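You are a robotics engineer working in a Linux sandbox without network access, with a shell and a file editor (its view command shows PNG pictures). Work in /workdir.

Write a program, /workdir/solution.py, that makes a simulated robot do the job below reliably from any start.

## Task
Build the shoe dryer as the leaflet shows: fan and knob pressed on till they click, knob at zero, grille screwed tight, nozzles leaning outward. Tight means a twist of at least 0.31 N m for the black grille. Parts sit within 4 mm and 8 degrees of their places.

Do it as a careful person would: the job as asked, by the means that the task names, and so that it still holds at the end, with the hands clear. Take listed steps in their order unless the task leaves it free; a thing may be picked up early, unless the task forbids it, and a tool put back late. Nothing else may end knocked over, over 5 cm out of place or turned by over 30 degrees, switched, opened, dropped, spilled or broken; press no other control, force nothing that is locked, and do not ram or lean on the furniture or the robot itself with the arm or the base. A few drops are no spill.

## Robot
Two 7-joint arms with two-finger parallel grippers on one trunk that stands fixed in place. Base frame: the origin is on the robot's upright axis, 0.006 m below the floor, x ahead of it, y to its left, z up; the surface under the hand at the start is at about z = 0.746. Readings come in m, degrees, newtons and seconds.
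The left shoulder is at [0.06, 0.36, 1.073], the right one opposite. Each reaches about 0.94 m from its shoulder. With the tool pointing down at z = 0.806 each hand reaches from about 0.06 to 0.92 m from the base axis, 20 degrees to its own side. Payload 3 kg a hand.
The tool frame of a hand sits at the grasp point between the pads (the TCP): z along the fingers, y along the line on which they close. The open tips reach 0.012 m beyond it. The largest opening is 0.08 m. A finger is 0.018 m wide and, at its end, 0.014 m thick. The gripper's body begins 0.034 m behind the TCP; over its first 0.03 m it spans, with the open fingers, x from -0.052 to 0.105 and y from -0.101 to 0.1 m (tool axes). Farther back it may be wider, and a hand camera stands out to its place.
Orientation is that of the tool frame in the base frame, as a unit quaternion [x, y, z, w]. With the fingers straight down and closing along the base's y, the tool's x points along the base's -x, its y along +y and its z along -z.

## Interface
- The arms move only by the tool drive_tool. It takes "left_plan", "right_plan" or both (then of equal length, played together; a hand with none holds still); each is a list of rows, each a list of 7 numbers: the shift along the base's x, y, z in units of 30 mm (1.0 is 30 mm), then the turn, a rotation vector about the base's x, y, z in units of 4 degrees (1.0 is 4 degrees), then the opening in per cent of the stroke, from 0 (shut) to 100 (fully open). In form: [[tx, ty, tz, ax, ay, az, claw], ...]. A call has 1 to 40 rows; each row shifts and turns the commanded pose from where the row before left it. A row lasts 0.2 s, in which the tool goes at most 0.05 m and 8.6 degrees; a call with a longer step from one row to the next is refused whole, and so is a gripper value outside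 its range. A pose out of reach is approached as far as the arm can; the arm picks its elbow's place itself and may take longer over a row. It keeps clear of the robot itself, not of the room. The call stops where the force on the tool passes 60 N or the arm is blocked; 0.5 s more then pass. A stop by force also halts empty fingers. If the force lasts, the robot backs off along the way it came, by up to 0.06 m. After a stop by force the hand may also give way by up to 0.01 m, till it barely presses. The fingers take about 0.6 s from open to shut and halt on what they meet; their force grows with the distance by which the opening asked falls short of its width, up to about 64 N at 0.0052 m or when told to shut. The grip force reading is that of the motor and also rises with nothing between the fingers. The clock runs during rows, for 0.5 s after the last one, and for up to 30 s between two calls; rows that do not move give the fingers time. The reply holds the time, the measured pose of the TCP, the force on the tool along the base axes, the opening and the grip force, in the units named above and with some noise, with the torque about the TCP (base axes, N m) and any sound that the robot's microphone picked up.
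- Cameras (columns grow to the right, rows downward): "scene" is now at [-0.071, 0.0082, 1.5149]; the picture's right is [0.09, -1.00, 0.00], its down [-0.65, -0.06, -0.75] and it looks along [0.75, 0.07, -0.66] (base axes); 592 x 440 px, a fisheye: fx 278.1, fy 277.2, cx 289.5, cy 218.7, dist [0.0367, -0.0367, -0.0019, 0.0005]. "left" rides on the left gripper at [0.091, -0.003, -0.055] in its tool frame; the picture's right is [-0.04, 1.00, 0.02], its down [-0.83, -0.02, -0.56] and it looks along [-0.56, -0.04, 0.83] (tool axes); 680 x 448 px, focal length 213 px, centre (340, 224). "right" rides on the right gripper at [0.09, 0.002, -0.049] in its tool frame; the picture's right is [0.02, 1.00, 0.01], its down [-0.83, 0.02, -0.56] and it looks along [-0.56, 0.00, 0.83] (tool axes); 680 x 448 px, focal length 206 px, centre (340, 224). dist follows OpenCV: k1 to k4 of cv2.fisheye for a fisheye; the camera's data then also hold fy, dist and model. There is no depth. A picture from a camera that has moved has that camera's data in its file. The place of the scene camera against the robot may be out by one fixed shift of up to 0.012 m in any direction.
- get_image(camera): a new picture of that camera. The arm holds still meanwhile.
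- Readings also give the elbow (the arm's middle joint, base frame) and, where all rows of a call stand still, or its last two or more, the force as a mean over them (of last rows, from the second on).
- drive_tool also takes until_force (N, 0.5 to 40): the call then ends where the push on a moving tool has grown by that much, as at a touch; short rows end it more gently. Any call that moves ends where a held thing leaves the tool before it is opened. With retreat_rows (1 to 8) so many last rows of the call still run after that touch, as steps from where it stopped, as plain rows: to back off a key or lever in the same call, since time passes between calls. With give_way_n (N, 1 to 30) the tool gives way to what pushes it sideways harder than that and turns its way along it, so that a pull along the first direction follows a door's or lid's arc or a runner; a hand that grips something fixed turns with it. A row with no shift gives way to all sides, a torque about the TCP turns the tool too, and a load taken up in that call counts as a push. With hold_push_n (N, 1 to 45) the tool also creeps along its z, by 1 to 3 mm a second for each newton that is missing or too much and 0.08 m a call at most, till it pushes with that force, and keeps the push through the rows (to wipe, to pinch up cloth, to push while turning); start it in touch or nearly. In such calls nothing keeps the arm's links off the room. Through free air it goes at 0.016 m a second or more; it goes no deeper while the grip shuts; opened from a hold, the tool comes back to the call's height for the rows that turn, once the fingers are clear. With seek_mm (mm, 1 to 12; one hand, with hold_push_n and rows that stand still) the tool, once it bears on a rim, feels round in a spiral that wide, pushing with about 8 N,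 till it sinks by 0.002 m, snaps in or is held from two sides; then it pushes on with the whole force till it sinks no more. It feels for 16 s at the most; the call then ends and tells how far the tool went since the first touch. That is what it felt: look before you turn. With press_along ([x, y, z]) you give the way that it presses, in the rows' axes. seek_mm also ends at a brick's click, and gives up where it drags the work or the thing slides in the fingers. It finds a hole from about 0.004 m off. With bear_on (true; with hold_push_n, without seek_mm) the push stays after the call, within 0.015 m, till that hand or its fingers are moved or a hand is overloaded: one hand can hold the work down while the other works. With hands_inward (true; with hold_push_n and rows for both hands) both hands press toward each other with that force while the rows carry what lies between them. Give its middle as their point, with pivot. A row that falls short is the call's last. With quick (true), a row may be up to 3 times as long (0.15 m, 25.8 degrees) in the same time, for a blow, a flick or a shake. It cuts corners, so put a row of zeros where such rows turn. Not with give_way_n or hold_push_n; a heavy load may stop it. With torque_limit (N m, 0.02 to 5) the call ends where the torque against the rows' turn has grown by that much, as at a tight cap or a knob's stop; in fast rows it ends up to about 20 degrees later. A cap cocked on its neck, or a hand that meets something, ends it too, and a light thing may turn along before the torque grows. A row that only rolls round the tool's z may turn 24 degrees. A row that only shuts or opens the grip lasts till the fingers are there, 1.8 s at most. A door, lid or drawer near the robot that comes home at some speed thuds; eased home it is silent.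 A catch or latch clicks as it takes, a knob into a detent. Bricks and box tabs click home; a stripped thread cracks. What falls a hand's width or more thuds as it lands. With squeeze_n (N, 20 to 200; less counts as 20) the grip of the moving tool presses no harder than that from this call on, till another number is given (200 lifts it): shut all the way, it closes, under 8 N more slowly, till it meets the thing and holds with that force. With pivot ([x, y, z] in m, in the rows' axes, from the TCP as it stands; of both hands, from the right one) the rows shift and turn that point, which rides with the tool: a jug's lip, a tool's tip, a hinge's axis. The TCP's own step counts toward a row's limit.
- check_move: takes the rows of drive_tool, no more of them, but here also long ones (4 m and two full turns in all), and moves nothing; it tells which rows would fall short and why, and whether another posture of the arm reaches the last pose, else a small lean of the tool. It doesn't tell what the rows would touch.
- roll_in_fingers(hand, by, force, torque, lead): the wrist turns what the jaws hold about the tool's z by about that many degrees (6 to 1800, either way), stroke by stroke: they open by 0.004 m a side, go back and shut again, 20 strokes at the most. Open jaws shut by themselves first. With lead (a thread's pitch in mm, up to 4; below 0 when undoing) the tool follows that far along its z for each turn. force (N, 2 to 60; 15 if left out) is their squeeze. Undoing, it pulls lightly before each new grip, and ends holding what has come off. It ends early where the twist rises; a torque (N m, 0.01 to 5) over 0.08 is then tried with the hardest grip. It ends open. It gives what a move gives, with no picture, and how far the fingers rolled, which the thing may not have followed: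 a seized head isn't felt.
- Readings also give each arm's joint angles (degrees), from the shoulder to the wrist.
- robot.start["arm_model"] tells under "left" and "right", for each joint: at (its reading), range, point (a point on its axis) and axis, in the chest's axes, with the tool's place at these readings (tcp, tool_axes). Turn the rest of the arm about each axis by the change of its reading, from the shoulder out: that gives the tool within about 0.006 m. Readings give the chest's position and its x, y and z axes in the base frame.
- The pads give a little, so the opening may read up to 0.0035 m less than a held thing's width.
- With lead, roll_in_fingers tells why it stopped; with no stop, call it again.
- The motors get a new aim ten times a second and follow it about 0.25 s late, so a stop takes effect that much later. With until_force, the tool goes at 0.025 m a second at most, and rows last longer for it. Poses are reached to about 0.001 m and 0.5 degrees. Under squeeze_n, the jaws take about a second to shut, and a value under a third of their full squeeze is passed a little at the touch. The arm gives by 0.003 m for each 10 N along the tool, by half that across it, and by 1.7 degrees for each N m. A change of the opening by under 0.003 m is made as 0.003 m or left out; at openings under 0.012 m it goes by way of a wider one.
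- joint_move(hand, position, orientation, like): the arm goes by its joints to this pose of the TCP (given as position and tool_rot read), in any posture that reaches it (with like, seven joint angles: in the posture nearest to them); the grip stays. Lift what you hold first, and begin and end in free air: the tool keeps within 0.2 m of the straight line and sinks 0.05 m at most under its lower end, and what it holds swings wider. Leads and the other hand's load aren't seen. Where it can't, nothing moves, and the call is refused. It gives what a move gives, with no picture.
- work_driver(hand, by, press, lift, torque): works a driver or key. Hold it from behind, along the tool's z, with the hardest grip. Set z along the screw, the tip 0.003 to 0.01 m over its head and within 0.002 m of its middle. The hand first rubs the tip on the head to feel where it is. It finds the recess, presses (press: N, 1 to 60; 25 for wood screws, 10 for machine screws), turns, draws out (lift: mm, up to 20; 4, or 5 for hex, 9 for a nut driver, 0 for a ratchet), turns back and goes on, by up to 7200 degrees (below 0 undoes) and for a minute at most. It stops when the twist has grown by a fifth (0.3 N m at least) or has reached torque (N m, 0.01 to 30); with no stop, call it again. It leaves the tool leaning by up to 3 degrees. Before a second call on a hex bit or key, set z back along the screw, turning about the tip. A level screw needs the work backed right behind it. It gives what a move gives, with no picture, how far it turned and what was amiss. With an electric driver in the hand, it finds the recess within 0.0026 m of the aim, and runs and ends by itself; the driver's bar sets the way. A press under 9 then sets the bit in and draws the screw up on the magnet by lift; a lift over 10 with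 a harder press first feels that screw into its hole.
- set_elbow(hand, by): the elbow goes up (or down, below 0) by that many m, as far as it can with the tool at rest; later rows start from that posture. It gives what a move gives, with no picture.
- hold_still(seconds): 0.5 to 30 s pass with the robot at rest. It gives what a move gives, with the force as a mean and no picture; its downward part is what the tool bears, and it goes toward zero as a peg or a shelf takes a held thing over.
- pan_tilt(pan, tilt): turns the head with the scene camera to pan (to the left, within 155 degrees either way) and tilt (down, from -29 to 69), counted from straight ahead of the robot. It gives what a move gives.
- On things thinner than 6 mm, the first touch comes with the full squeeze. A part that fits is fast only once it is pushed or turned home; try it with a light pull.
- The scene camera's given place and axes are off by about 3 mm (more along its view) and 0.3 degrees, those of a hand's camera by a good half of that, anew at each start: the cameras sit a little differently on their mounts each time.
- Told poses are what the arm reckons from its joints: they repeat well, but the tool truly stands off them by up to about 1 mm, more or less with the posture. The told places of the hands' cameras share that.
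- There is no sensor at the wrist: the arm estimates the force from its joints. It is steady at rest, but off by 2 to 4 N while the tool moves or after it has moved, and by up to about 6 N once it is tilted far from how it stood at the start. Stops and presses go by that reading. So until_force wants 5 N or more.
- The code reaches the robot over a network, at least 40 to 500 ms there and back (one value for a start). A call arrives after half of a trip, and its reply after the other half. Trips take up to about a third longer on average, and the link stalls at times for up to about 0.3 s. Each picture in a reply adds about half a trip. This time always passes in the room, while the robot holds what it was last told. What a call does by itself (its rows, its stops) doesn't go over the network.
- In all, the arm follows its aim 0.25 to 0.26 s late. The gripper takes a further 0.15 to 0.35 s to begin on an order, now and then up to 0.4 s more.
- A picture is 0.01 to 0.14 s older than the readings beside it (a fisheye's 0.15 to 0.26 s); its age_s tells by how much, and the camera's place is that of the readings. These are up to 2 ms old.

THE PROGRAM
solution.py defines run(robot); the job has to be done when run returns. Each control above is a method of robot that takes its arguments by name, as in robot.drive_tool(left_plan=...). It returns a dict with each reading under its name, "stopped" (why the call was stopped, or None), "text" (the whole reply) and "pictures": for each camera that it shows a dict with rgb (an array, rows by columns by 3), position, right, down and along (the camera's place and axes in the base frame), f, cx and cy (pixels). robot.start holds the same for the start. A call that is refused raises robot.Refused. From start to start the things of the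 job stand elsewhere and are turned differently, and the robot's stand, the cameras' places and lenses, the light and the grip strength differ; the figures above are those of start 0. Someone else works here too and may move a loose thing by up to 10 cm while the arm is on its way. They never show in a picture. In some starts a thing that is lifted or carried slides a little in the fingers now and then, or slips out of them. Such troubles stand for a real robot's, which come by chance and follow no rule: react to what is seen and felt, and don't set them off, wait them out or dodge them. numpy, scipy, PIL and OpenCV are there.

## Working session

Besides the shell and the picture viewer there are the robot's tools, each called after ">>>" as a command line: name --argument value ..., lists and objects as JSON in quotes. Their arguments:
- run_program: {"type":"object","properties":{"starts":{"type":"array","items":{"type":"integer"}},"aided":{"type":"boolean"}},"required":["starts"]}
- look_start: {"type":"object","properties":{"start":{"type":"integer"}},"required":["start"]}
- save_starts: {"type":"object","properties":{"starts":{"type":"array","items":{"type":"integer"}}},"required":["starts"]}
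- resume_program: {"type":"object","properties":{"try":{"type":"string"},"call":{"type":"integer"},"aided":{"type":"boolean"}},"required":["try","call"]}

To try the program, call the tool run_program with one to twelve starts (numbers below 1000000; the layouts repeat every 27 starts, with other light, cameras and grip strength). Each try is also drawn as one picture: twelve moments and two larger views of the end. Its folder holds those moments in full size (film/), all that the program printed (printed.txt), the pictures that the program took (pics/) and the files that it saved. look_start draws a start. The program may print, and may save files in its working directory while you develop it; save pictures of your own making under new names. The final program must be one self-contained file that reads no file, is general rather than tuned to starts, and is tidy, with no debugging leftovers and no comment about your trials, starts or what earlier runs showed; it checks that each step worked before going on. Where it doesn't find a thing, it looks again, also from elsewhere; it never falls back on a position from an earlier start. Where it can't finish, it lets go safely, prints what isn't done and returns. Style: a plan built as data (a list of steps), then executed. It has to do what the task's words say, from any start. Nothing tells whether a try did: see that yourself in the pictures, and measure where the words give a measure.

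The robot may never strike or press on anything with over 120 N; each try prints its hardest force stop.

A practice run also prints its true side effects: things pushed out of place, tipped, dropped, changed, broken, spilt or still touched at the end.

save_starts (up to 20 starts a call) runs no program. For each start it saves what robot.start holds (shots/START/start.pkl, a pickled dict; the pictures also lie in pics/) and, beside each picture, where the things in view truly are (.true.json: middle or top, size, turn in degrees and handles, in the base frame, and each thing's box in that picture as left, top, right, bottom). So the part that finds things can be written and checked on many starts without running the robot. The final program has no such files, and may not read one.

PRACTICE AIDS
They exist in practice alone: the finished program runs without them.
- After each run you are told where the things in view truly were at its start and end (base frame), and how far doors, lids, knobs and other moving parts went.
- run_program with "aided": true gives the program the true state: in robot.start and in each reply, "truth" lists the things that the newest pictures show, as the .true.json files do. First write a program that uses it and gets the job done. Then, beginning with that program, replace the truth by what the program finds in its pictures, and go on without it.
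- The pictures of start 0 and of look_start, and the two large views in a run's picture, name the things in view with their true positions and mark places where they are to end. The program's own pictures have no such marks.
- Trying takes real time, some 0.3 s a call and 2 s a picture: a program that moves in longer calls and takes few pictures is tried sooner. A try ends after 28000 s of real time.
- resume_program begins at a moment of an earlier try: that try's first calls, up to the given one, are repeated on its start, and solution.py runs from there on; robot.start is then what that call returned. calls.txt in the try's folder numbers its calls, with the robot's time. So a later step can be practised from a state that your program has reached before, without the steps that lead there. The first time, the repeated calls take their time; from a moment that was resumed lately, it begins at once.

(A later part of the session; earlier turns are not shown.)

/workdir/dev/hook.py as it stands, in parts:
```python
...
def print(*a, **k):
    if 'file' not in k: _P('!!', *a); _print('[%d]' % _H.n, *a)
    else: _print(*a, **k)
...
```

>>> run_program --starts '[181,182,183,184,185,186,187,188,189,190,191,192]'

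```text
start 181: the program ran to its end; ended at 1252 s after 823 calls; force stops 1, the hardest at 60 N; side effects: none; picture: runs/068_start181/film.png
truly, at the start (base frame, m): shoe dryer base middle [0.681, 0.14, 0.775], turned -89.0 degrees; short black duct middle [0.742, -0.26, 0.782], turned -110.0 degrees; teal nozzle middle [0.786, 0.45, 0.793], turned 84.0 degrees; short black duct middle [0.809, -0.168, 0.782], turned -48.0 degrees; teal nozzle middle [0.716, 0.456, 0.793], turned 84.0 degrees; long white duct middle [0.728, -0.07, 0.81], turned 174.0 degrees; teal nozzle middle [0.776, 0.34, 0.793], turned -96.0 degrees; long white duct middle [0.748, -0.149, 0.81], turned -123.0 degrees; teal nozzle middle [0.705, 0.347, 0.793], turned -96.0 degrees; yellow charcoal cartridge middle [0.68, -0.233, 0.768], turned -88.0 degrees; yellow charcoal cartridge middle [0.619, -0.235, 0.768], turned -88.0 degrees; blue filter middle [0.594, 0.523, 0.752], turned 113.0 degrees; white fan wheel middle [0.643, -0.132, 0.757], turned -88.0 degrees; black grille middle [0.535, 0.375, 0.761], turned -97.0 degrees; orange timer knob middle [0.653, 0.445, 0.753], turned 92.0 degrees; duct board middle [0.719, -0.166, 0.746], turned -88.0 degrees
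truly, at the end (base frame, m): shoe dryer base middle [0.553, 0.216, 0.775], turned -94.0 degrees; short black duct middle [0.477, 0.14, 0.83], turned -94.0 degrees; teal nozzle middle [0.489, 0.313, 0.897], turned 86.0 degrees; short black duct middle [0.488, 0.3, 0.83], turned -94.0 degrees; teal nozzle middle [0.476, 0.128, 0.897], turned -94.0 degrees; long white duct middle [0.619, 0.131, 0.858], turned -93.0 degrees; teal nozzle middle [0.631, 0.303, 0.953], turned 86.0 degrees; long white duct middle [0.629, 0.29, 0.858], turned 86.0 degrees; teal nozzle middle [0.618, 0.119, 0.953], turned -93.0 degrees; yellow charcoal cartridge middle [0.547, 0.136, 0.785], turned 168.0 degrees; yellow charcoal cartridge middle [0.558, 0.295, 0.785], turned -159.0 degrees; blue filter middle [0.554, 0.215, 0.8], turned 78.0 degrees; black grille middle [0.553, 0.216, 0.809], turned -152.0 degrees; orange timer knob middle [0.476, 0.221, 0.801], turned -94.0 degrees
first long duct: the part has left the fingers
second long duct: no hand can bring the part to its seat
second high nozzle: the nozzle is not where it was
first short duct: the part has left the fingers
The shoe dryer is built.

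start 182: the program ran to its end; ended at 975 s after 625 calls; force stops 0; side effects: none; picture: runs/068_start182/film.png
truly, at the start (base frame, m): shoe dryer base middle [0.705, 0.091, 0.791], turned -90.0 degrees; short black duct middle [0.72, -0.147, 0.798], turned 95.0 degrees; teal nozzle middle [0.856, 0.483, 0.809], turned -111.0 degrees; short black duct middle [0.764, -0.272, 0.798], turned 19.0 degrees; teal nozzle middle [0.767, 0.445, 0.809], turned 89.0 degrees; long white duct middle [0.836, -0.165, 0.827], turned -132.0 degrees; teal nozzle middle [0.848, 0.308, 0.809], turned 44.0 degrees; long white duct middle [0.848, -0.268, 0.827], turned -75.0 degrees; teal nozzle middle [0.764, 0.329, 0.809], turned -91.0 degrees; yellow charcoal cartridge middle [0.91, -0.077, 0.775], turned 8.0 degrees; yellow charcoal cartridge middle [0.603, -0.258, 0.783], turned -90.0 degrees; blue filter middle [0.57, 0.502, 0.765], turned 24.0 degrees; white fan wheel middle [0.634, -0.148, 0.771], turned -90.0 degrees; black grille middle [0.578, 0.288, 0.773], turned 20.0 degrees; orange timer knob middle [0.697, 0.41, 0.766], turned -138.0 degrees; duct board middle [0.713, -0.189, 0.76], turned -90.0 degrees
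truly, at the end (base frame, m): shoe dryer base middle [0.704, 0.091, 0.791], turned -91.0 degrees; short black duct middle [0.628, 0.007, 0.849], turned 89.0 degrees; teal nozzle middle [0.63, 0.191, 0.921], turned 91.0 degrees; short black duct middle [0.63, 0.177, 0.849], turned 90.0 degrees; teal nozzle middle [0.628, -0.007, 0.921], turned -90.0 degrees; long white duct middle [0.781, 0.176, 0.879], turned -91.0 degrees; teal nozzle middle [0.779, -0.009, 0.98], turned -91.0 degrees; long white duct middle [0.779, 0.005, 0.879], turned -90.0 degrees; teal nozzle middle [0.781, 0.19, 0.98], turned 89.0 degrees; yellow charcoal cartridge middle [0.704, 0.005, 0.801], turned -106.0 degrees; yellow charcoal cartridge middle [0.705, 0.178, 0.801], turned -113.0 degrees; blue filter middle [0.704, 0.091, 0.817], turned -4.0 degrees; black grille middle [0.704, 0.091, 0.827], turned 108.0 degrees; orange timer knob middle [0.622, 0.092, 0.818], turned -90.0 degrees
The shoe dryer is built.

start 183: the program ran to its end; ended at 1421 s after 968 calls; force stops 0; side effects: none; picture: runs/068_start183/film.png
truly, at the start (base frame, m): shoe dryer base middle [0.648, 0.02, 0.771], turned -95.0 degrees; short black duct middle [0.705, -0.194, 0.778], turned 158.0 degrees; teal nozzle middle [0.791, 0.417, 0.789], turned -144.0 degrees; short black duct middle [0.681, -0.297, 0.778], turned -64.0 degrees; teal nozzle middle [0.717, 0.379, 0.789], turned 97.0 degrees; long white duct middle [0.663, -0.381, 0.807], turned -64.0 degrees; teal nozzle middle [0.801, 0.278, 0.789], turned -83.0 degrees; long white duct middle [0.868, -0.364, 0.75], turned -104.0 degrees; teal nozzle middle [0.735, 0.24, 0.789], turned 66.0 degrees; yellow charcoal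 cartridge middle [0.582, -0.336, 0.764], turned -96.0 degrees; yellow charcoal cartridge middle [0.521, -0.329, 0.764], turned -96.0 degrees; blue filter middle [0.546, 0.401, 0.748], turned 152.0 degrees; white fan wheel middle [0.56, -0.228, 0.753], turned -96.0 degrees; black grille middle [0.576, 0.222, 0.757], turned 126.0 degrees; orange timer knob middle [0.648, 0.337, 0.748], turned 33.0 degrees; duct board middle [0.632, -0.274, 0.742], turned -96.0 degrees
truly, at the end (base frame, m): shoe dryer base middle [0.606, -0.006, 0.771], turned -91.0 degrees; short black duct middle [0.533, -0.086, 0.828], turned 89.0 degrees; teal nozzle middle [0.677, -0.102, 0.953], turned -91.0 degrees; short black duct middle [0.535, 0.077, 0.828], turned -92.0 degrees; teal nozzle middle [0.68, 0.087, 0.953], turned 89.0 degrees; long white duct middle [0.68, 0.075, 0.856], turned 89.0 degrees; teal nozzle middle [0.535, 0.09, 0.896], turned 88.0 degrees; long white duct middle [0.678, -0.088, 0.856], turned -91.0 degrees; teal nozzle middle [0.533, -0.099, 0.896], turned -91.0 degrees; yellow charcoal cartridge middle [0.605, -0.088, 0.781], turned -15.0 degrees; yellow charcoal cartridge middle [0.608, 0.076, 0.781], turned -39.0 degrees; blue filter middle [0.607, -0.006, 0.797], turned 123.0 degrees; black grille middle [0.606, -0.006, 0.806], turned -128.0 degrees; orange timer knob middle [0.527, -0.004, 0.798], turned -92.0 degrees
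first long duct: the part has left the fingers
second low nozzle: the part has left the fingers
second low nozzle: the nozzle is not where it was
The shoe dryer is built.

start 184: the program ran to its end; ended at 1133 s after 705 calls; force stops 0; side effects: none; picture: runs/068_start184/film.png
truly, at the start (base frame, m): shoe dryer base middle [0.726, 0.034, 0.774], turned -76.0 degrees; short black duct middle [0.941, -0.264, 0.781], turned -93.0 degrees; teal nozzle middle [0.692, 0.447, 0.792], turned 111.0 degrees; short black duct middle [0.854, -0.306, 0.781], turned -156.0 degrees; teal nozzle middle [0.593, 0.387, 0.792], turned 148.0 degrees; long white duct middle [0.9, -0.166, 0.809], turned 60.0 degrees; teal nozzle middle [0.781, 0.305, 0.792], turned -64.0 degrees; long white duct middle [0.857, -0.12, 0.809], turned 65.0 degrees; teal nozzle middle [0.711, 0.271, 0.792], turned -64.0 degrees; yellow charcoal cartridge middle [0.819, -0.256, 0.766], turned -99.0 degrees; yellow charcoal cartridge middle [0.719, -0.326, 0.766], turned -71.0 degrees; blue filter middle [0.459, 0.343, 0.75], turned 128.0 degrees; white fan wheel middle [0.712, -0.218, 0.755], turned -71.0 degrees; black grille middle [0.505, 0.182, 0.757], turned 129.0 degrees; orange timer knob middle [0.663, 0.236, 0.751], turned 87.0 degrees; duct board middle [0.796, -0.229, 0.744], turned -71.0 degrees
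truly, at the end (base frame, m): shoe dryer base middle [0.683, 0.023, 0.774], turned -76.0 degrees; short black duct middle [0.632, -0.074, 0.83], turned 104.0 degrees; teal nozzle middle [0.73, 0.131, 0.955], turned 105.0 degrees; short black duct middle [0.594, 0.084, 0.83], turned -76.0 degrees; teal nozzle middle [0.59, 0.097, 0.898], turned 104.0 degrees; long white duct middle [0.773, -0.039, 0.858], turned 104.0 degrees; teal nozzle middle [0.776, -0.052, 0.955], turned -76.0 degrees; long white duct middle [0.733, 0.119, 0.858], turned 105.0 degrees; teal nozzle middle [0.636, -0.086, 0.898], turned -76.0 degrees; yellow charcoal cartridge middle [0.703, -0.056, 0.783], turned -97.0 degrees; yellow charcoal cartridge middle [0.664, 0.101, 0.783], turned 8.0 degrees; blue filter middle [0.683, 0.024, 0.799], turned 114.0 degrees; black grille middle [0.683, 0.023, 0.808], turned 0.0 degrees; orange timer knob middle [0.606, 0.004, 0.8], turned -76.0 degrees
The shoe dryer is built.

start 185: the program ran to its end; ended at 1296 s after 700 calls; force stops 0; side effects: none; picture: runs/068_start185/film.png
truly, at the start (base frame, m): shoe dryer base middle [0.659, 0.297, 0.79], turned -80.0 degrees; short black duct middle [0.709, 0.101, 0.796], turned -86.0 degrees; teal nozzle middle [0.749, 0.654, 0.807], turned 99.0 degrees; short black duct middle [0.729, -0.013, 0.796], turned 108.0 degrees; teal nozzle middle [0.618, 0.698, 0.807], turned -105.0 degrees; long white duct middle [0.885, -0.159, 0.763], turned 178.0 degrees; teal nozzle middle [0.769, 0.506, 0.807], turned 91.0 degrees; long white duct middle [0.798, -0.164, 0.768], turned -78.0 degrees; teal nozzle middle [0.693, 0.533, 0.807], turned -83.0 degrees; yellow charcoal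 cartridge middle [0.839, -0.101, 0.762], turned -172.0 degrees; yellow charcoal cartridge middle [0.625, -0.064, 0.782], turned -80.0 degrees; blue filter middle [0.46, 0.675, 0.761], turned -116.0 degrees; white fan wheel middle [0.635, 0.048, 0.77], turned -80.0 degrees; black grille middle [0.488, 0.494, 0.771], turned -6.0 degrees; orange timer knob middle [0.647, 0.583, 0.765], turned -179.0 degrees; duct board middle [0.719, 0.024, 0.759], turned -80.0 degrees
truly, at the end (base frame, m): shoe dryer base middle [0.658, 0.297, 0.79], turned -80.0 degrees; short black duct middle [0.6, 0.2, 0.848], turned -80.0 degrees; teal nozzle middle [0.602, 0.187, 0.918], turned -80.0 degrees; short black duct middle [0.569, 0.367, 0.848], turned 100.0 degrees; teal nozzle middle [0.713, 0.407, 0.977], turned 101.0 degrees; long white duct middle [0.747, 0.227, 0.877], turned 100.0 degrees; teal nozzle middle [0.568, 0.38, 0.918], turned 101.0 degrees; long white duct middle [0.716, 0.394, 0.877], turned 101.0 degrees; teal nozzle middle [0.75, 0.214, 0.977], turned -80.0 degrees; yellow charcoal cartridge middle [0.673, 0.213, 0.799], turned 122.0 degrees; yellow charcoal cartridge middle [0.642, 0.38, 0.799], turned -121.0 degrees; blue filter middle [0.659, 0.297, 0.816], turned -145.0 degrees; black grille middle [0.658, 0.297, 0.825], turned 28.0 degrees; orange timer knob middle [0.578, 0.282, 0.817], turned -78.0 degrees
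The shoe dryer is built.

start 186: the program ran to its end; ended at 826 s after 607 calls; force stops 0; side effects: none; picture: runs/068_start186/film.png
truly, at the start (base frame, m): shoe dryer base middle [0.665, 0.306, 0.789], turned -79.0 degrees; short black duct middle [0.743, 0.052, 0.796], turned 69.0 degrees; teal nozzle middle [0.718, 0.708, 0.808], turned 178.0 degrees; short black duct middle [0.717, 0.134, 0.796], turned 175.0 degrees; teal nozzle middle [0.642, 0.65, 0.808], turned 100.0 degrees; long white duct middle [0.818, 0.239, 0.768], turned 1.0 degrees; teal nozzle middle [0.733, 0.552, 0.808], turned -80.0 degrees; long white duct middle [0.828, 0.057, 0.825], turned -166.0 degrees; teal nozzle middle [0.67, 0.524, 0.808], turned 89.0 degrees; yellow charcoal cartridge middle [0.867, -0.032, 0.781], turned -8.0 degrees; yellow charcoal cartridge middle [0.628, -0.045, 0.781], turned -81.0 degrees; blue filter middle [0.507, 0.683, 0.765], turned 7.0 degrees; white fan wheel middle [0.64, 0.065, 0.77], turned -81.0 degrees; black grille middle [0.517, 0.495, 0.774], turned 115.0 degrees; orange timer knob middle [0.575, 0.584, 0.766], turned -164.0 degrees; duct board middle [0.722, 0.039, 0.759], turned -81.0 degrees
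truly, at the end (base frame, m): shoe dryer base middle [0.665, 0.306, 0.789], turned -79.0 degrees; short black duct middle [0.577, 0.374, 0.846], turned 100.0 degrees; teal nozzle middle [0.756, 0.225, 0.974], turned -79.0 degrees; short black duct middle [0.608, 0.21, 0.846], turned 102.0 degrees; teal nozzle middle [0.72, 0.414, 0.974], turned 100.0 degrees; long white duct middle [0.753, 0.238, 0.875], turned -79.0 degrees; teal nozzle middle [0.575, 0.387, 0.916], turned 100.0 degrees; long white duct middle [0.722, 0.401, 0.875], turned 100.0 degrees; teal nozzle middle [0.611, 0.197, 0.916], turned -76.0 degrees; yellow charcoal cartridge middle [0.681, 0.224, 0.799], turned 48.0 degrees; yellow charcoal cartridge middle [0.65, 0.388, 0.799], turned -123.0 degrees; blue filter middle [0.666, 0.305, 0.815], turned -22.0 degrees; black grille middle [0.665, 0.306, 0.824], turned 161.0 degrees; orange timer knob middle [0.586, 0.291, 0.816], turned -78.0 degrees; nozzle board middle [0.609, 0.587, 0.76], turned -80.0 degrees
The shoe dryer is built.

start 187: the program ran to its end; ended at 1412 s after 849 calls; force stops 0; side effects: none; picture: runs/068_start187/film.png
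truly, at the start (base frame, m): shoe dryer base middle [0.646, 0.284, 0.77], turned -81.0 degrees; short black duct middle [0.779, 0.012, 0.777], turned -50.0 degrees; teal nozzle middle [0.711, 0.676, 0.789], turned 111.0 degrees; short black duct middle [0.794, 0.106, 0.777], turned 137.0 degrees; teal nozzle middle [0.644, 0.651, 0.789], turned 111.0 degrees; long white duct middle [0.851, -0.05, 0.805], turned -173.0 degrees; teal nozzle middle [0.752, 0.568, 0.789], turned -69.0 degrees; long white duct middle [0.829, -0.175, 0.744], turned -179.0 degrees; teal nozzle middle [0.684, 0.542, 0.789], turned -69.0 degrees; yellow charcoal cartridge middle [0.856, 0.06, 0.755], turned 69.0 degrees; yellow charcoal cartridge middle [0.612, -0.091, 0.762], turned -80.0 degrees; blue filter middle [0.473, 0.607, 0.747], turned -110.0 degrees; white fan wheel middle [0.622, 0.017, 0.752], turned -80.0 degrees; black grille middle [0.42, 0.489, 0.747], turned -80.0 degrees; orange timer knob middle [0.579, 0.622, 0.748], turned 63.0 degrees; duct board middle [0.704, -0.008, 0.741], turned -80.0 degrees
truly, at the end (base frame, m): shoe dryer base middle [0.646, 0.283, 0.77], turned -81.0 degrees; short black duct middle [0.562, 0.352, 0.826], turned 99.0 degrees; teal nozzle middle [0.703, 0.387, 0.951], turned 97.0 degrees; short black duct middle [0.587, 0.191, 0.826], turned -81.0 degrees; teal nozzle middle [0.732, 0.201, 0.951], turned -81.0 degrees; long white duct middle [0.704, 0.374, 0.855], turned 99.0 degrees; teal nozzle middle [0.59, 0.179, 0.894], turned -81.0 degrees; long white duct middle [0.73, 0.213, 0.855], turned -81.0 degrees; teal nozzle middle [0.56, 0.365, 0.894], turned 99.0 degrees; yellow charcoal cartridge middle [0.658, 0.202, 0.78],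 turned -116.0 degrees; yellow charcoal cartridge middle [0.633, 0.363, 0.78], turned -118.0 degrees; blue filter middle [0.646, 0.283, 0.795], turned -135.0 degrees; black grille middle [0.646, 0.283, 0.804], turned 95.0 degrees; orange timer knob middle [0.568, 0.27, 0.796], turned -82.0 degrees
second high nozzle: the nozzle is not where it was
first low nozzle: the arm touched something
second low nozzle: the part is not yet off its peg
The shoe dryer is built.

start 188: the program ran to its end; ended at 815 s after 551 calls; force stops 0; side effects: none; picture: runs/068_start188/film.png
truly, at the start (base frame, m): shoe dryer base middle [0.687, -0.001, 0.771], turned -96.0 degrees; short black duct middle [0.709, -0.181, 0.777], turned 17.0 degrees; teal nozzle middle [0.857, 0.345, 0.781], turned -121.0 degrees; short black duct middle [0.699, -0.337, 0.777], turned 84.0 degrees; teal nozzle middle [0.702, 0.414, 0.789], turned 141.0 degrees; long white duct middle [0.806, -0.308, 0.807], turned 87.0 degrees; teal nozzle middle [0.821, 0.256, 0.789], turned -84.0 degrees; long white duct middle [0.809, -0.249, 0.807], turned -113.0 degrees; teal nozzle middle [0.752, 0.249, 0.789], turned -84.0 degrees; yellow charcoal cartridge middle [0.733, -0.265, 0.763], turned -117.0 degrees; yellow charcoal cartridge middle [0.556, -0.338, 0.763], turned -96.0 degrees; blue filter middle [0.564, 0.406, 0.746], turned -98.0 degrees; white fan wheel middle [0.596, -0.234, 0.751], turned -96.0 degrees; black grille middle [0.583, 0.215, 0.755], turned -111.0 degrees; orange timer knob middle [0.674, 0.278, 0.747], turned 89.0 degrees; nozzle board middle [0.705, 0.301, 0.741], turned -84.0 degrees
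truly, at the end (base frame, m): shoe dryer base middle [0.687, -0.001, 0.771], turned -96.0 degrees; short black duct middle [0.605, -0.077, 0.828], turned 85.0 degrees; teal nozzle middle [0.77, 0.09, 0.957], turned 85.0 degrees; short black duct middle [0.621, 0.09, 0.828], turned 84.0 degrees; teal nozzle middle [0.752, -0.105, 0.957], turned -95.0 degrees; long white duct middle [0.769, 0.076, 0.858], turned 84.0 degrees; teal nozzle middle [0.623, 0.103, 0.898], turned 84.0 degrees; long white duct middle [0.753, -0.091, 0.858], turned -95.0 degrees; teal nozzle middle [0.604, -0.09, 0.898], turned -95.0 degrees; yellow charcoal cartridge middle [0.679, -0.084, 0.78], turned -57.0 degrees; yellow charcoal cartridge middle [0.695, 0.083, 0.78], turned -16.0 degrees; blue filter middle [0.688, -0.001, 0.796], turned -144.0 degrees; black grille middle [0.687, -0.001, 0.806], turned -127.0 degrees; orange timer knob middle [0.606, 0.007, 0.798], turned -97.0 degrees
The shoe dryer is built.

start 189: the program ran to its end; ended at 1182 s after 638 calls; force stops 0; side effects: none; picture: runs/068_start189/film.png
truly, at the start (base frame, m): shoe dryer base middle [0.604, 0.126, 0.786], turned -1.0 degrees; short black duct middle [0.718, -0.31, 0.793], turned -126.0 degrees; teal nozzle middle [0.831, 0.438, 0.804], turned 87.0 degrees; short black duct middle [0.732, -0.187, 0.793], turned -42.0 degrees; teal nozzle middle [0.753, 0.442, 0.804], turned 87.0 degrees; long white duct middle [0.794, -0.221, 0.822], turned -140.0 degrees; teal nozzle middle [0.825, 0.323, 0.804], turned -93.0 degrees; long white duct middle [0.724, -0.099, 0.822], turned 145.0 degrees; teal nozzle middle [0.748, 0.327, 0.804], turned -93.0 degrees; yellow charcoal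 cartridge middle [0.754, -0.117, 0.778], turned -77.0 degrees; yellow charcoal cartridge middle [0.546, -0.256, 0.778], turned -95.0 degrees; blue filter middle [0.564, 0.471, 0.761], turned 45.0 degrees; white fan wheel middle [0.585, -0.151, 0.767], turned -95.0 degrees; black grille middle [0.513, 0.366, 0.767], turned 63.0 degrees; orange timer knob middle [0.685, 0.492, 0.762], turned 46.0 degrees; duct board middle [0.659, -0.197, 0.755], turned -95.0 degrees
truly, at the end (base frame, m): shoe dryer base middle [0.604, 0.126, 0.786], turned -1.0 degrees; short black duct middle [0.687, 0.051, 0.843], turned 0.0 degrees; teal nozzle middle [0.508, 0.202, 0.972], turned 180.0 degrees; short black duct middle [0.519, 0.053, 0.843], turned -1.0 degrees; teal nozzle middle [0.703, 0.199, 0.972], turned -1.0 degrees; long white duct middle [0.521, 0.202, 0.873], turned 179.0 degrees; teal nozzle middle [0.506, 0.053, 0.913], turned 179.0 degrees; long white duct middle [0.689, 0.199, 0.873], turned -1.0 degrees; teal nozzle middle [0.7, 0.051, 0.913], turned 0.0 degrees; yellow charcoal cartridge middle [0.687, 0.125, 0.796], turned -1.0 degrees; yellow charcoal cartridge middle [0.52, 0.128, 0.796], turned -49.0 degrees; blue filter middle [0.603, 0.127, 0.812], turned 28.0 degrees; black grille middle [0.604, 0.126, 0.821], turned -63.0 degrees; orange timer knob middle [0.603, 0.045, 0.813], turned -2.0 degrees
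first cartridge: the part has left the fingers
second short duct: the part has left the fingers
The shoe dryer is built.

start 190: the program ran to its end; ended at 1256 s after 731 calls; force stops 0; side effects: none; picture: runs/068_start190/film.png
truly, at the start (base frame, m): shoe dryer base middle [0.712, 0.096, 0.776], turned -96.0 degrees; short black duct middle [0.751, -0.176, 0.783], turned 138.0 degrees; teal nozzle middle [0.893, 0.447, 0.795], turned 79.0 degrees; short black duct middle [0.726, -0.101, 0.783], turned 34.0 degrees; teal nozzle middle [0.824, 0.502, 0.794], turned 38.0 degrees; long white duct middle [0.806, -0.097, 0.811], turned -168.0 degrees; teal nozzle middle [0.845, 0.313, 0.794], turned 151.0 degrees; long white duct middle [0.76, -0.309, 0.803], turned 166.0 degrees; teal nozzle middle [0.754, 0.371, 0.794], turned 102.0 degrees; yellow charcoal cartridge middle [0.84, -0.288, 0.762], turned -135.0 degrees; yellow charcoal cartridge middle [0.587, -0.238, 0.769], turned -96.0 degrees; blue filter middle [0.634, 0.498, 0.754], turned 166.0 degrees; white fan wheel middle [0.625, -0.139, 0.758], turned -96.0 degrees; black grille middle [0.614, 0.368, 0.762], turned -109.0 degrees; orange timer knob middle [0.723, 0.437, 0.755], turned 87.0 degrees; duct board middle [0.695, -0.184, 0.748], turned -96.0 degrees
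truly, at the end (base frame, m): shoe dryer base middle [0.712, 0.096, 0.776], turned -96.0 degrees; short black duct middle [0.65, 0.182, 0.831], turned 86.0 degrees; teal nozzle middle [0.651, 0.194, 0.897], turned 86.0 degrees; short black duct middle [0.634, 0.023, 0.831], turned 85.0 degrees; teal nozzle middle [0.633, 0.011, 0.897], turned -95.0 degrees; long white duct middle [0.79, 0.167, 0.859], turned 84.0 degrees; teal nozzle middle [0.791, 0.18, 0.953], turned 85.0 degrees; long white duct middle [0.774, 0.009, 0.859], turned -96.0 degrees; teal nozzle middle [0.773, -0.003, 0.953], turned -95.0 degrees; yellow charcoal cartridge middle [0.704, 0.016, 0.786], turned -118.0 degrees; yellow charcoal cartridge middle [0.72, 0.175, 0.786], turned -132.0 degrees; blue filter middle [0.713, 0.095, 0.801], turned 127.0 degrees; black grille middle [0.712, 0.096, 0.81], turned 95.0 degrees; orange timer knob middle [0.636, 0.103, 0.802], turned -96.0 degrees
second low nozzle: the part is not yet off its peg
The shoe dryer is built.

start 191: the program ran to its end; ended at 1416 s after 920 calls; force stops 0; side effects: none; picture: runs/068_start191/film.png
truly, at the start (base frame, m): shoe dryer base middle [0.743, 0.02, 0.781], turned -101.0 degrees; short black duct middle [0.825, -0.32, 0.787], turned 129.0 degrees; teal nozzle middle [0.953, 0.311, 0.798], turned 67.0 degrees; short black duct middle [0.717, -0.293, 0.787], turned -156.0 degrees; teal nozzle middle [0.883, 0.368, 0.798], turned 163.0 degrees; long white duct middle [0.818, -0.206, 0.815], turned 110.0 degrees; teal nozzle middle [0.909, 0.209, 0.798], turned -113.0 degrees; long white duct middle [0.775, -0.376, 0.815], turned -160.0 degrees; teal nozzle middle [0.84,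 0.239, 0.798], turned -114.0 degrees; yellow charcoal cartridge middle [0.778, -0.308, 0.773], turned -41.0 degrees; yellow charcoal cartridge middle [0.597, -0.319, 0.773], turned -102.0 degrees; blue filter middle [0.76, 0.408, 0.757], turned 70.0 degrees; white fan wheel middle [0.646, -0.225, 0.763], turned -102.0 degrees; black grille middle [0.658, 0.233, 0.763], turned -139.0 degrees; orange timer knob middle [0.798, 0.281, 0.758], turned 140.0 degrees; duct board middle [0.711, -0.277, 0.752], turned -102.0 degrees
truly, at the end (base frame, m): shoe dryer base middle [0.705, 0.02, 0.781], turned -104.0 degrees; short black duct middle [0.618, -0.04, 0.835], turned -103.0 degrees; teal nozzle middle [0.66, 0.127, 0.902], turned 75.0 degrees; short black duct middle [0.657, 0.115, 0.835], turned -104.0 degrees; teal nozzle middle [0.615, -0.052, 0.902], turned -103.0 degrees; long white duct middle [0.754, -0.074, 0.863], turned -104.0 degrees; teal nozzle middle [0.751, -0.086, 0.957], turned -105.0 degrees; long white duct middle [0.793, 0.08, 0.863], turned -105.0 degrees; teal nozzle middle [0.796, 0.093, 0.957], turned 75.0 degrees; yellow charcoal cartridge middle [0.686, -0.058, 0.79], turned 9.0 degrees; yellow charcoal cartridge middle [0.725, 0.097, 0.79], turned 166.0 degrees; blue filter middle [0.706, 0.02, 0.805], turned 34.0 degrees; black grille middle [0.705, 0.02, 0.814], turned 108.0 degrees; orange timer knob middle [0.631, 0.039, 0.806], turned -104.0 degrees
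second long duct: the part has left the fingers
first short duct: the part has left the fingers
first short duct: the part has left the fingers
second short duct: the short duct is not where it was
first low nozzle: the nozzle is not where it was
The shoe dryer is built.

start 192: the program ran to its end; ended at 991 s after 636 calls; force stops 0; side effects: none; picture: runs/068_start192/film.png
truly, at the start (base frame, m): shoe dryer base middle [0.67, 0.129, 0.776], turned -93.0 degrees; short black duct middle [0.674, -0.066, 0.782], turned 129.0 degrees; teal nozzle middle [0.793, 0.456, 0.793], turned -76.0 degrees; short black duct middle [0.769, -0.146, 0.782], turned -62.0 degrees; teal nozzle middle [0.727, 0.498, 0.793], turned 146.0 degrees; long white duct middle [0.816, -0.277, 0.803], turned 150.0 degrees; teal nozzle middle [0.796, 0.303, 0.793], turned -25.0 degrees; long white duct middle [0.797, -0.074, 0.811], turned -62.0 degrees; teal nozzle middle [0.72, 0.338, 0.793], turned -97.0 degrees; yellow charcoal cartridge middle [0.663, -0.117, 0.768], turned 157.0 degrees; yellow charcoal cartridge middle [0.53, -0.177, 0.768], turned -103.0 degrees; blue filter middle [0.531, 0.511, 0.749], turned -96.0 degrees; white fan wheel middle [0.581, -0.082, 0.757], turned -103.0 degrees; black grille middle [0.566, 0.359, 0.761], turned -150.0 degrees; orange timer knob middle [0.638, 0.503, 0.753], turned 98.0 degrees; duct board middle [0.646, -0.136, 0.747], turned -103.0 degrees
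truly, at the end (base frame, m): shoe dryer base middle [0.669, 0.129, 0.776], turned -93.0 degrees; short black duct middle [0.603, 0.213, 0.831], turned 87.0 degrees; teal nozzle middle [0.735, 0.031, 0.955], turned -93.0 degrees; short black duct middle [0.594, 0.051, 0.831], turned -93.0 degrees; teal nozzle middle [0.746, 0.218, 0.955], turned 86.0 degrees; long white duct middle [0.736, 0.044, 0.859], turned -93.0 degrees; teal nozzle middle [0.593, 0.039, 0.898], turned -93.0 degrees; long white duct middle [0.745, 0.206, 0.859], turned -93.0 degrees; teal nozzle middle [0.603, 0.226, 0.898], turned 87.0 degrees; yellow charcoal cartridge middle [0.666, 0.048, 0.785], turned -177.0 degrees; yellow charcoal cartridge middle [0.673, 0.209, 0.786], turned 16.0 degrees; blue filter middle [0.669, 0.129, 0.801], turned -106.0 degrees; black grille middle [0.669, 0.129, 0.81], turned 144.0 degrees; orange timer knob middle [0.591, 0.133, 0.802], turned -92.0 degrees
The shoe dryer is built.
```

```bash
cd /workdir; ls runs/068_start181 runs/068_start181/film | head -40; cat runs/068_start181/printed.txt; grep -n -i "stop\|limit" runs/068_start181/calls.txt | grep -v "touch\|torque" | head; sed -n 1,5p runs/068_start181/calls.txt | cut -c1-300
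```

```text
runs/068_start181:
calls.txt
film
film.png
pics
printed.txt
solution.py

runs/068_start181/film:
00_0s.png
01_39s.png
02_107s.png
03_135s.png
04_186s.png
05_285s.png
06_395s.png
07_562s.png
08_811s.png
09_948s.png
10_1109s.png
11_1252s.png
first long duct: the part has left the fingers
second long duct: no hand can bring the part to its seat
second high nozzle: the nozzle is not where it was
first short duct: the part has left the fingers
The shoe dryer is built.
1 1.3 s drive_tool
2 2.4 s drive_tool
3 3.4 s drive_tool
4 4.4 s drive_tool
5 4.5 s get_image
```

View /workdir/runs/068_start181/film.png

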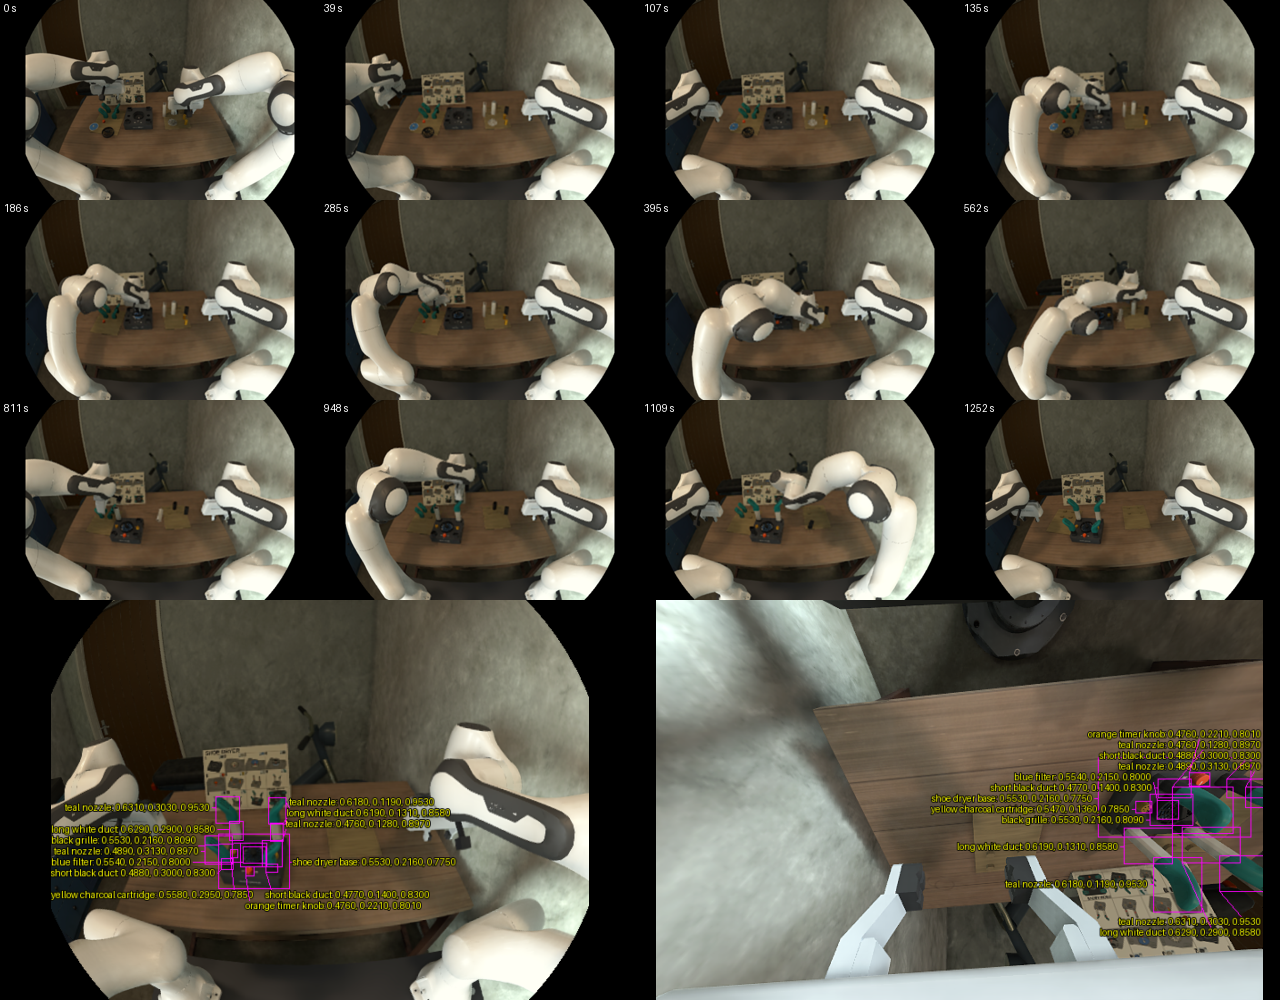

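```bash
mkdir -p /workdir/dev/ends; cd /workdir/dev; cat > ends/068.py <<'E'
# base; short x2; long x2; nozzles x4; cartridges x2; filter; grille; knob
D={
181:dict(b=(553,216,775,-94),s=[(477,140,830,-94),(488,300,830,-94)],l=[(619,131,858,-93),(629,290,858,86)],n=[(489,313,897,86),(476,128,897,-94),(631,303,953,86),(618,119,953,-93)],c=[(547,136,785),(558,295,785)],f=(554,215,800),g=(553,216,809),k=(476,221,801,-94)),
182:dict(b=(704,91,791,-91),s=[(628,7,849,89),(630,177,849,90)],l=[(781,176,879,-91),(779,5,879,-90)],n=[(630,191,921,91),(628,-7,921,-90),(779,-9,980,-91),(781,190,980,89)],c=[(704,5,801),(705,178,801)],f=(704,91,817),g=(704,91,827),k=(622,92,818,-90)),
183:dict(b=(606,-6,771,-91),s=[(533,-86,828,89),(535,77,828,-92)],l=[(680,75,856,89),(678,-88,856,-91)],n=[(677,-102,953,-91),(680,87,953,89),(535,90,896,88),(533,-99,896,-91)],c=[(605,-88,781),(608,76,781)],f=(607,-6,797),g=(606,-6,806),k=(527,-4,798,-92)),
184:dict(b=(683,23,774,-76),s=[(632,-74,830,104),(594,84,830,-76)],l=[(773,-39,858,104),(733,119,858,105)],n=[(730,131,955,105),(590,97,898,104),(776,-52,955,-76),(636,-86,898,-76)],c=[(703,-56,783),(664,101,783)],f=(683,24,799),g=(683,23,808),k=(606,4,800,-76)),
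185:dict(b=(658,297,790,-80),s=[(600,200,848,-80),(569,367,848,100)],l=[(747,227,877,100),(716,394,877,101)],n=[(602,187,918,-80),(713,407,977,101),(568,380,918,101),(750,214,977,-80)],c=[(673,213,799),(642,380,799)],f=(659,297,816),g=(658,297,825),k=(578,282,817,-78)),
186:dict(b=(665,306,789,-79),s=[(577,374,846,100),(608,210,846,102)],l=[(753,238,875,-79),(722,401,875,100)],n=[(756,225,974,-79),(720,414,974,100),(575,387,916,100),(611,197,916,-76)],c=[(681,224,799),(650,388,799)],f=(666,305,815),g=(665,306,824),k=(586,291,816,-78)),
187:dict(b=(646,283,770,-81),s=[(562,352,826,99),(587,191,826,-81)],l=[(704,374,855,99),(730,213,855,-81)],n=[(703,387,951,97),(732,201,951,-81),(590,179,894,-81),(560,365,894,99)],c=[(658,202,780),(633,363,780)],f=(646,283,795),g=(646,283,804),k=(568,270,796,-82)),
188:dict(b=(687,-1,771,-96),s=[(605,-77,828,85),(621,90,828,84)],l=[(769,76,858,84),(753,-91,858,-95)],n=[(770,90,957,85),(752,-105,957,-95),(623,103,898,84),(604,-90,898,-95)],c=[(679,-84,780),(695,83,780)],f=(688,-1,796),g=(687,-1,806),k=(606,7,798,-97)),
189:dict(b=(604,126,786,-1),s=[(687,51,843,0),(519,53,843,-1)],l=[(521,202,873,179),(689,199,873,-1)],n=[(508,202,972,180),(703,199,972,-1),(506,53,913,179),(700,51,913,0)],c=[(687,125,796),(520,128,796)],f=(603,127,812),g=(604,126,821),k=(603,45,813,-2)),
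190:dict(b=(712,96,776,-96),s=[(650,182,831,86),(634,23,831,85)],l=[(790,167,859,84),(774,9,859,-96)],n=[(651,194,897,86),(633,11,897,-95),(791,180,953,85),(773,-3,953,-95)],c=[(704,16,786),(720,175,786)],f=(713,95,801),g=(712,96,810),k=(636,103,802,-96)),
191:dict(b=(705,20,781,-104),s=[(618,-40,835,-103),(657,115,835,-104)],l=[(754,-74,863,-104),(793,80,863,-105)],n=[(660,127,902,75),(615,-52,902,-103),(751,-86,957,-105),(796,93,957,75)],c=[(686,-58,790),(725,97,790)],f=(706,20,805),g=(705,20,814),k=(631,39,806,-104)),
192:dict(b=(669,129,776,-93),s=[(603,213,831,87),(594,51,831,-93)],l=[(736,44,859,-93),(745,206,859,-93)],n=[(735,31,955,-93),(746,218,955,86),(593,39,898,-93),(603,226,898,87)],c=[(666,48,785),(673,209,786)],f=(669,129,801),g=(669,129,810),k=(591,133,802,-92)),
}
import numpy as np
w=lambda a,m=360:(a+m/2)%m-m/2
for st,d in D.items():
    b=np.array(d['b'],float); a=np.radians(b[3]); R=np.array([[np.cos(a),np.sin(a),0],[-np.sin(a),np.cos(a),0],[0,0,1]])
    loc=lambda p:R@(np.array(p[:3])-b[:3])
    sc=np.mean([np.hypot(*loc(p)[:2]) for p in d['s']+d['l']])/np.hypot(86,76)
    err={};ang=[]
    def add(n,p,nom): err.setdefault(n,[]).append(np.linalg.norm(loc(p)-sc*np.array(nom)))
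    for p in d['s']: add('short',p,(86*np.sign(loc(p)[0]),-76,59)); ang.append(w(p[3]-b[3],180))
    for p in d['l']: add('long',p,(86*np.sign(loc(p)[0]),76,89)); ang.append(w(p[3]-b[3],180))
    for p in d['n']:
        x,y,_=loc(p); add('nozzle',p,(99.5*np.sign(x),76*np.sign(y),131+60*(y>0))); ang.append(w(p[3]-b[3]-180*(x<0)))
    for p in d['c']: add('cart',p,(86*np.sign(loc(p)[0]),0,10))
    add('filter',d['f'],(0,0,26.3)); add('grille',d['g'],(0,0,36)); add('knob',d['k'],(0,-83,27.5))
    print(st,'scale %.3f'%sc,{k:round(max(v),1) for k,v in err.items()},'max turn err',max(map(abs,ang)),'knob',w(d['k'][3]-b[3]))
E
python3 ends/068.py
```

```text
181 scale 0.931 {'short': np.float64(1.1), 'long': np.float64(1.0), 'nozzle': np.float64(1.1), 'cart': np.float64(1.3), 'filter': np.float64(1.5), 'grille': np.float64(0.5), 'knob': np.float64(0.6)} max turn err 1.0 knob 0.0
182 scale 0.992 {'short': np.float64(1.0), 'long': np.float64(1.3), 'nozzle': np.float64(1.7), 'cart': np.float64(1.7), 'filter': np.float64(0.1), 'grille': np.float64(0.3), 'knob': np.float64(0.6)} max turn err 2.0 knob 1.0
183 scale 0.951 {'short': np.float64(1.2), 'long': np.float64(1.6), 'nozzle': np.float64(1.0), 'cart': np.float64(0.8), 'filter': np.float64(1.4), 'grille': np.float64(0.8), 'knob': np.float64(1.1)} max turn err 1.0 knob -1.0
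184 scale 0.948 {'short': np.float64(1.0), 'long': np.float64(0.6), 'nozzle': np.float64(1.0), 'cart': np.float64(1.4), 'filter': np.float64(1.0), 'grille': np.float64(0.1), 'knob': np.float64(0.7)} max turn err 1.0 knob 0.0
185 scale 0.986 {'short': np.float64(1.2), 'long': np.float64(1.4), 'nozzle': np.float64(2.2), 'cart': np.float64(1.6), 'filter': np.float64(1.0), 'grille': np.float64(0.5), 'knob': np.float64(1.0)} max turn err 1.0 knob 2.0
186 scale 0.969 {'short': np.float64(0.6), 'long': np.float64(1.1), 'nozzle': np.float64(1.3), 'cart': np.float64(1.0), 'filter': np.float64(1.5), 'grille': np.float64(0.1), 'knob': np.float64(0.5)} max turn err 3.0 knob 1.0
187 scale 0.948 {'short': np.float64(0.6), 'long': np.float64(1.1), 'nozzle': np.float64(0.7), 'cart': np.float64(1.0), 'filter': np.float64(0.1), 'grille': np.float64(0.1), 'knob': np.float64(0.7)} max turn err 2.0 knob -1.0
188 scale 0.977 {'short': np.float64(1.2), 'long': np.float64(1.6), 'nozzle': np.float64(2.4), 'cart': np.float64(1.2), 'filter': np.float64(1.2), 'grille': np.float64(0.2), 'knob': np.float64(0.6)} max turn err 1.0 knob -1.0
189 scale 0.977 {'short': np.float64(1.0), 'long': np.float64(0.4), 'nozzle': np.float64(1.4), 'cart': np.float64(1.1), 'filter': np.float64(1.4), 'grille': np.float64(0.2), 'knob': np.float64(0.4)} max turn err 1.0 knob -1.0
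190 scale 0.926 {'short': np.float64(1.2), 'long': np.float64(1.1), 'nozzle': np.float64(1.2), 'cart': np.float64(1.1), 'filter': np.float64(1.6), 'grille': np.float64(0.7), 'knob': np.float64(1.2)} max turn err 2.0 knob 0.0
191 scale 0.925 {'short': np.float64(1.4), 'long': np.float64(0.7), 'nozzle': np.float64(1.2), 'cart': np.float64(0.9), 'filter': np.float64(1.1), 'grille': np.float64(0.3), 'knob': np.float64(0.8)} max turn err 1.0 knob 0.0
192 scale 0.940 {'short': np.float64(1.3), 'long': np.float64(0.9), 'nozzle': np.float64(1.2), 'cart': np.float64(1.3), 'filter': np.float64(0.3), 'grille': np.float64(0.2), 'knob': np.float64(0.2)} max turn err 1.0 knob 1.0
```

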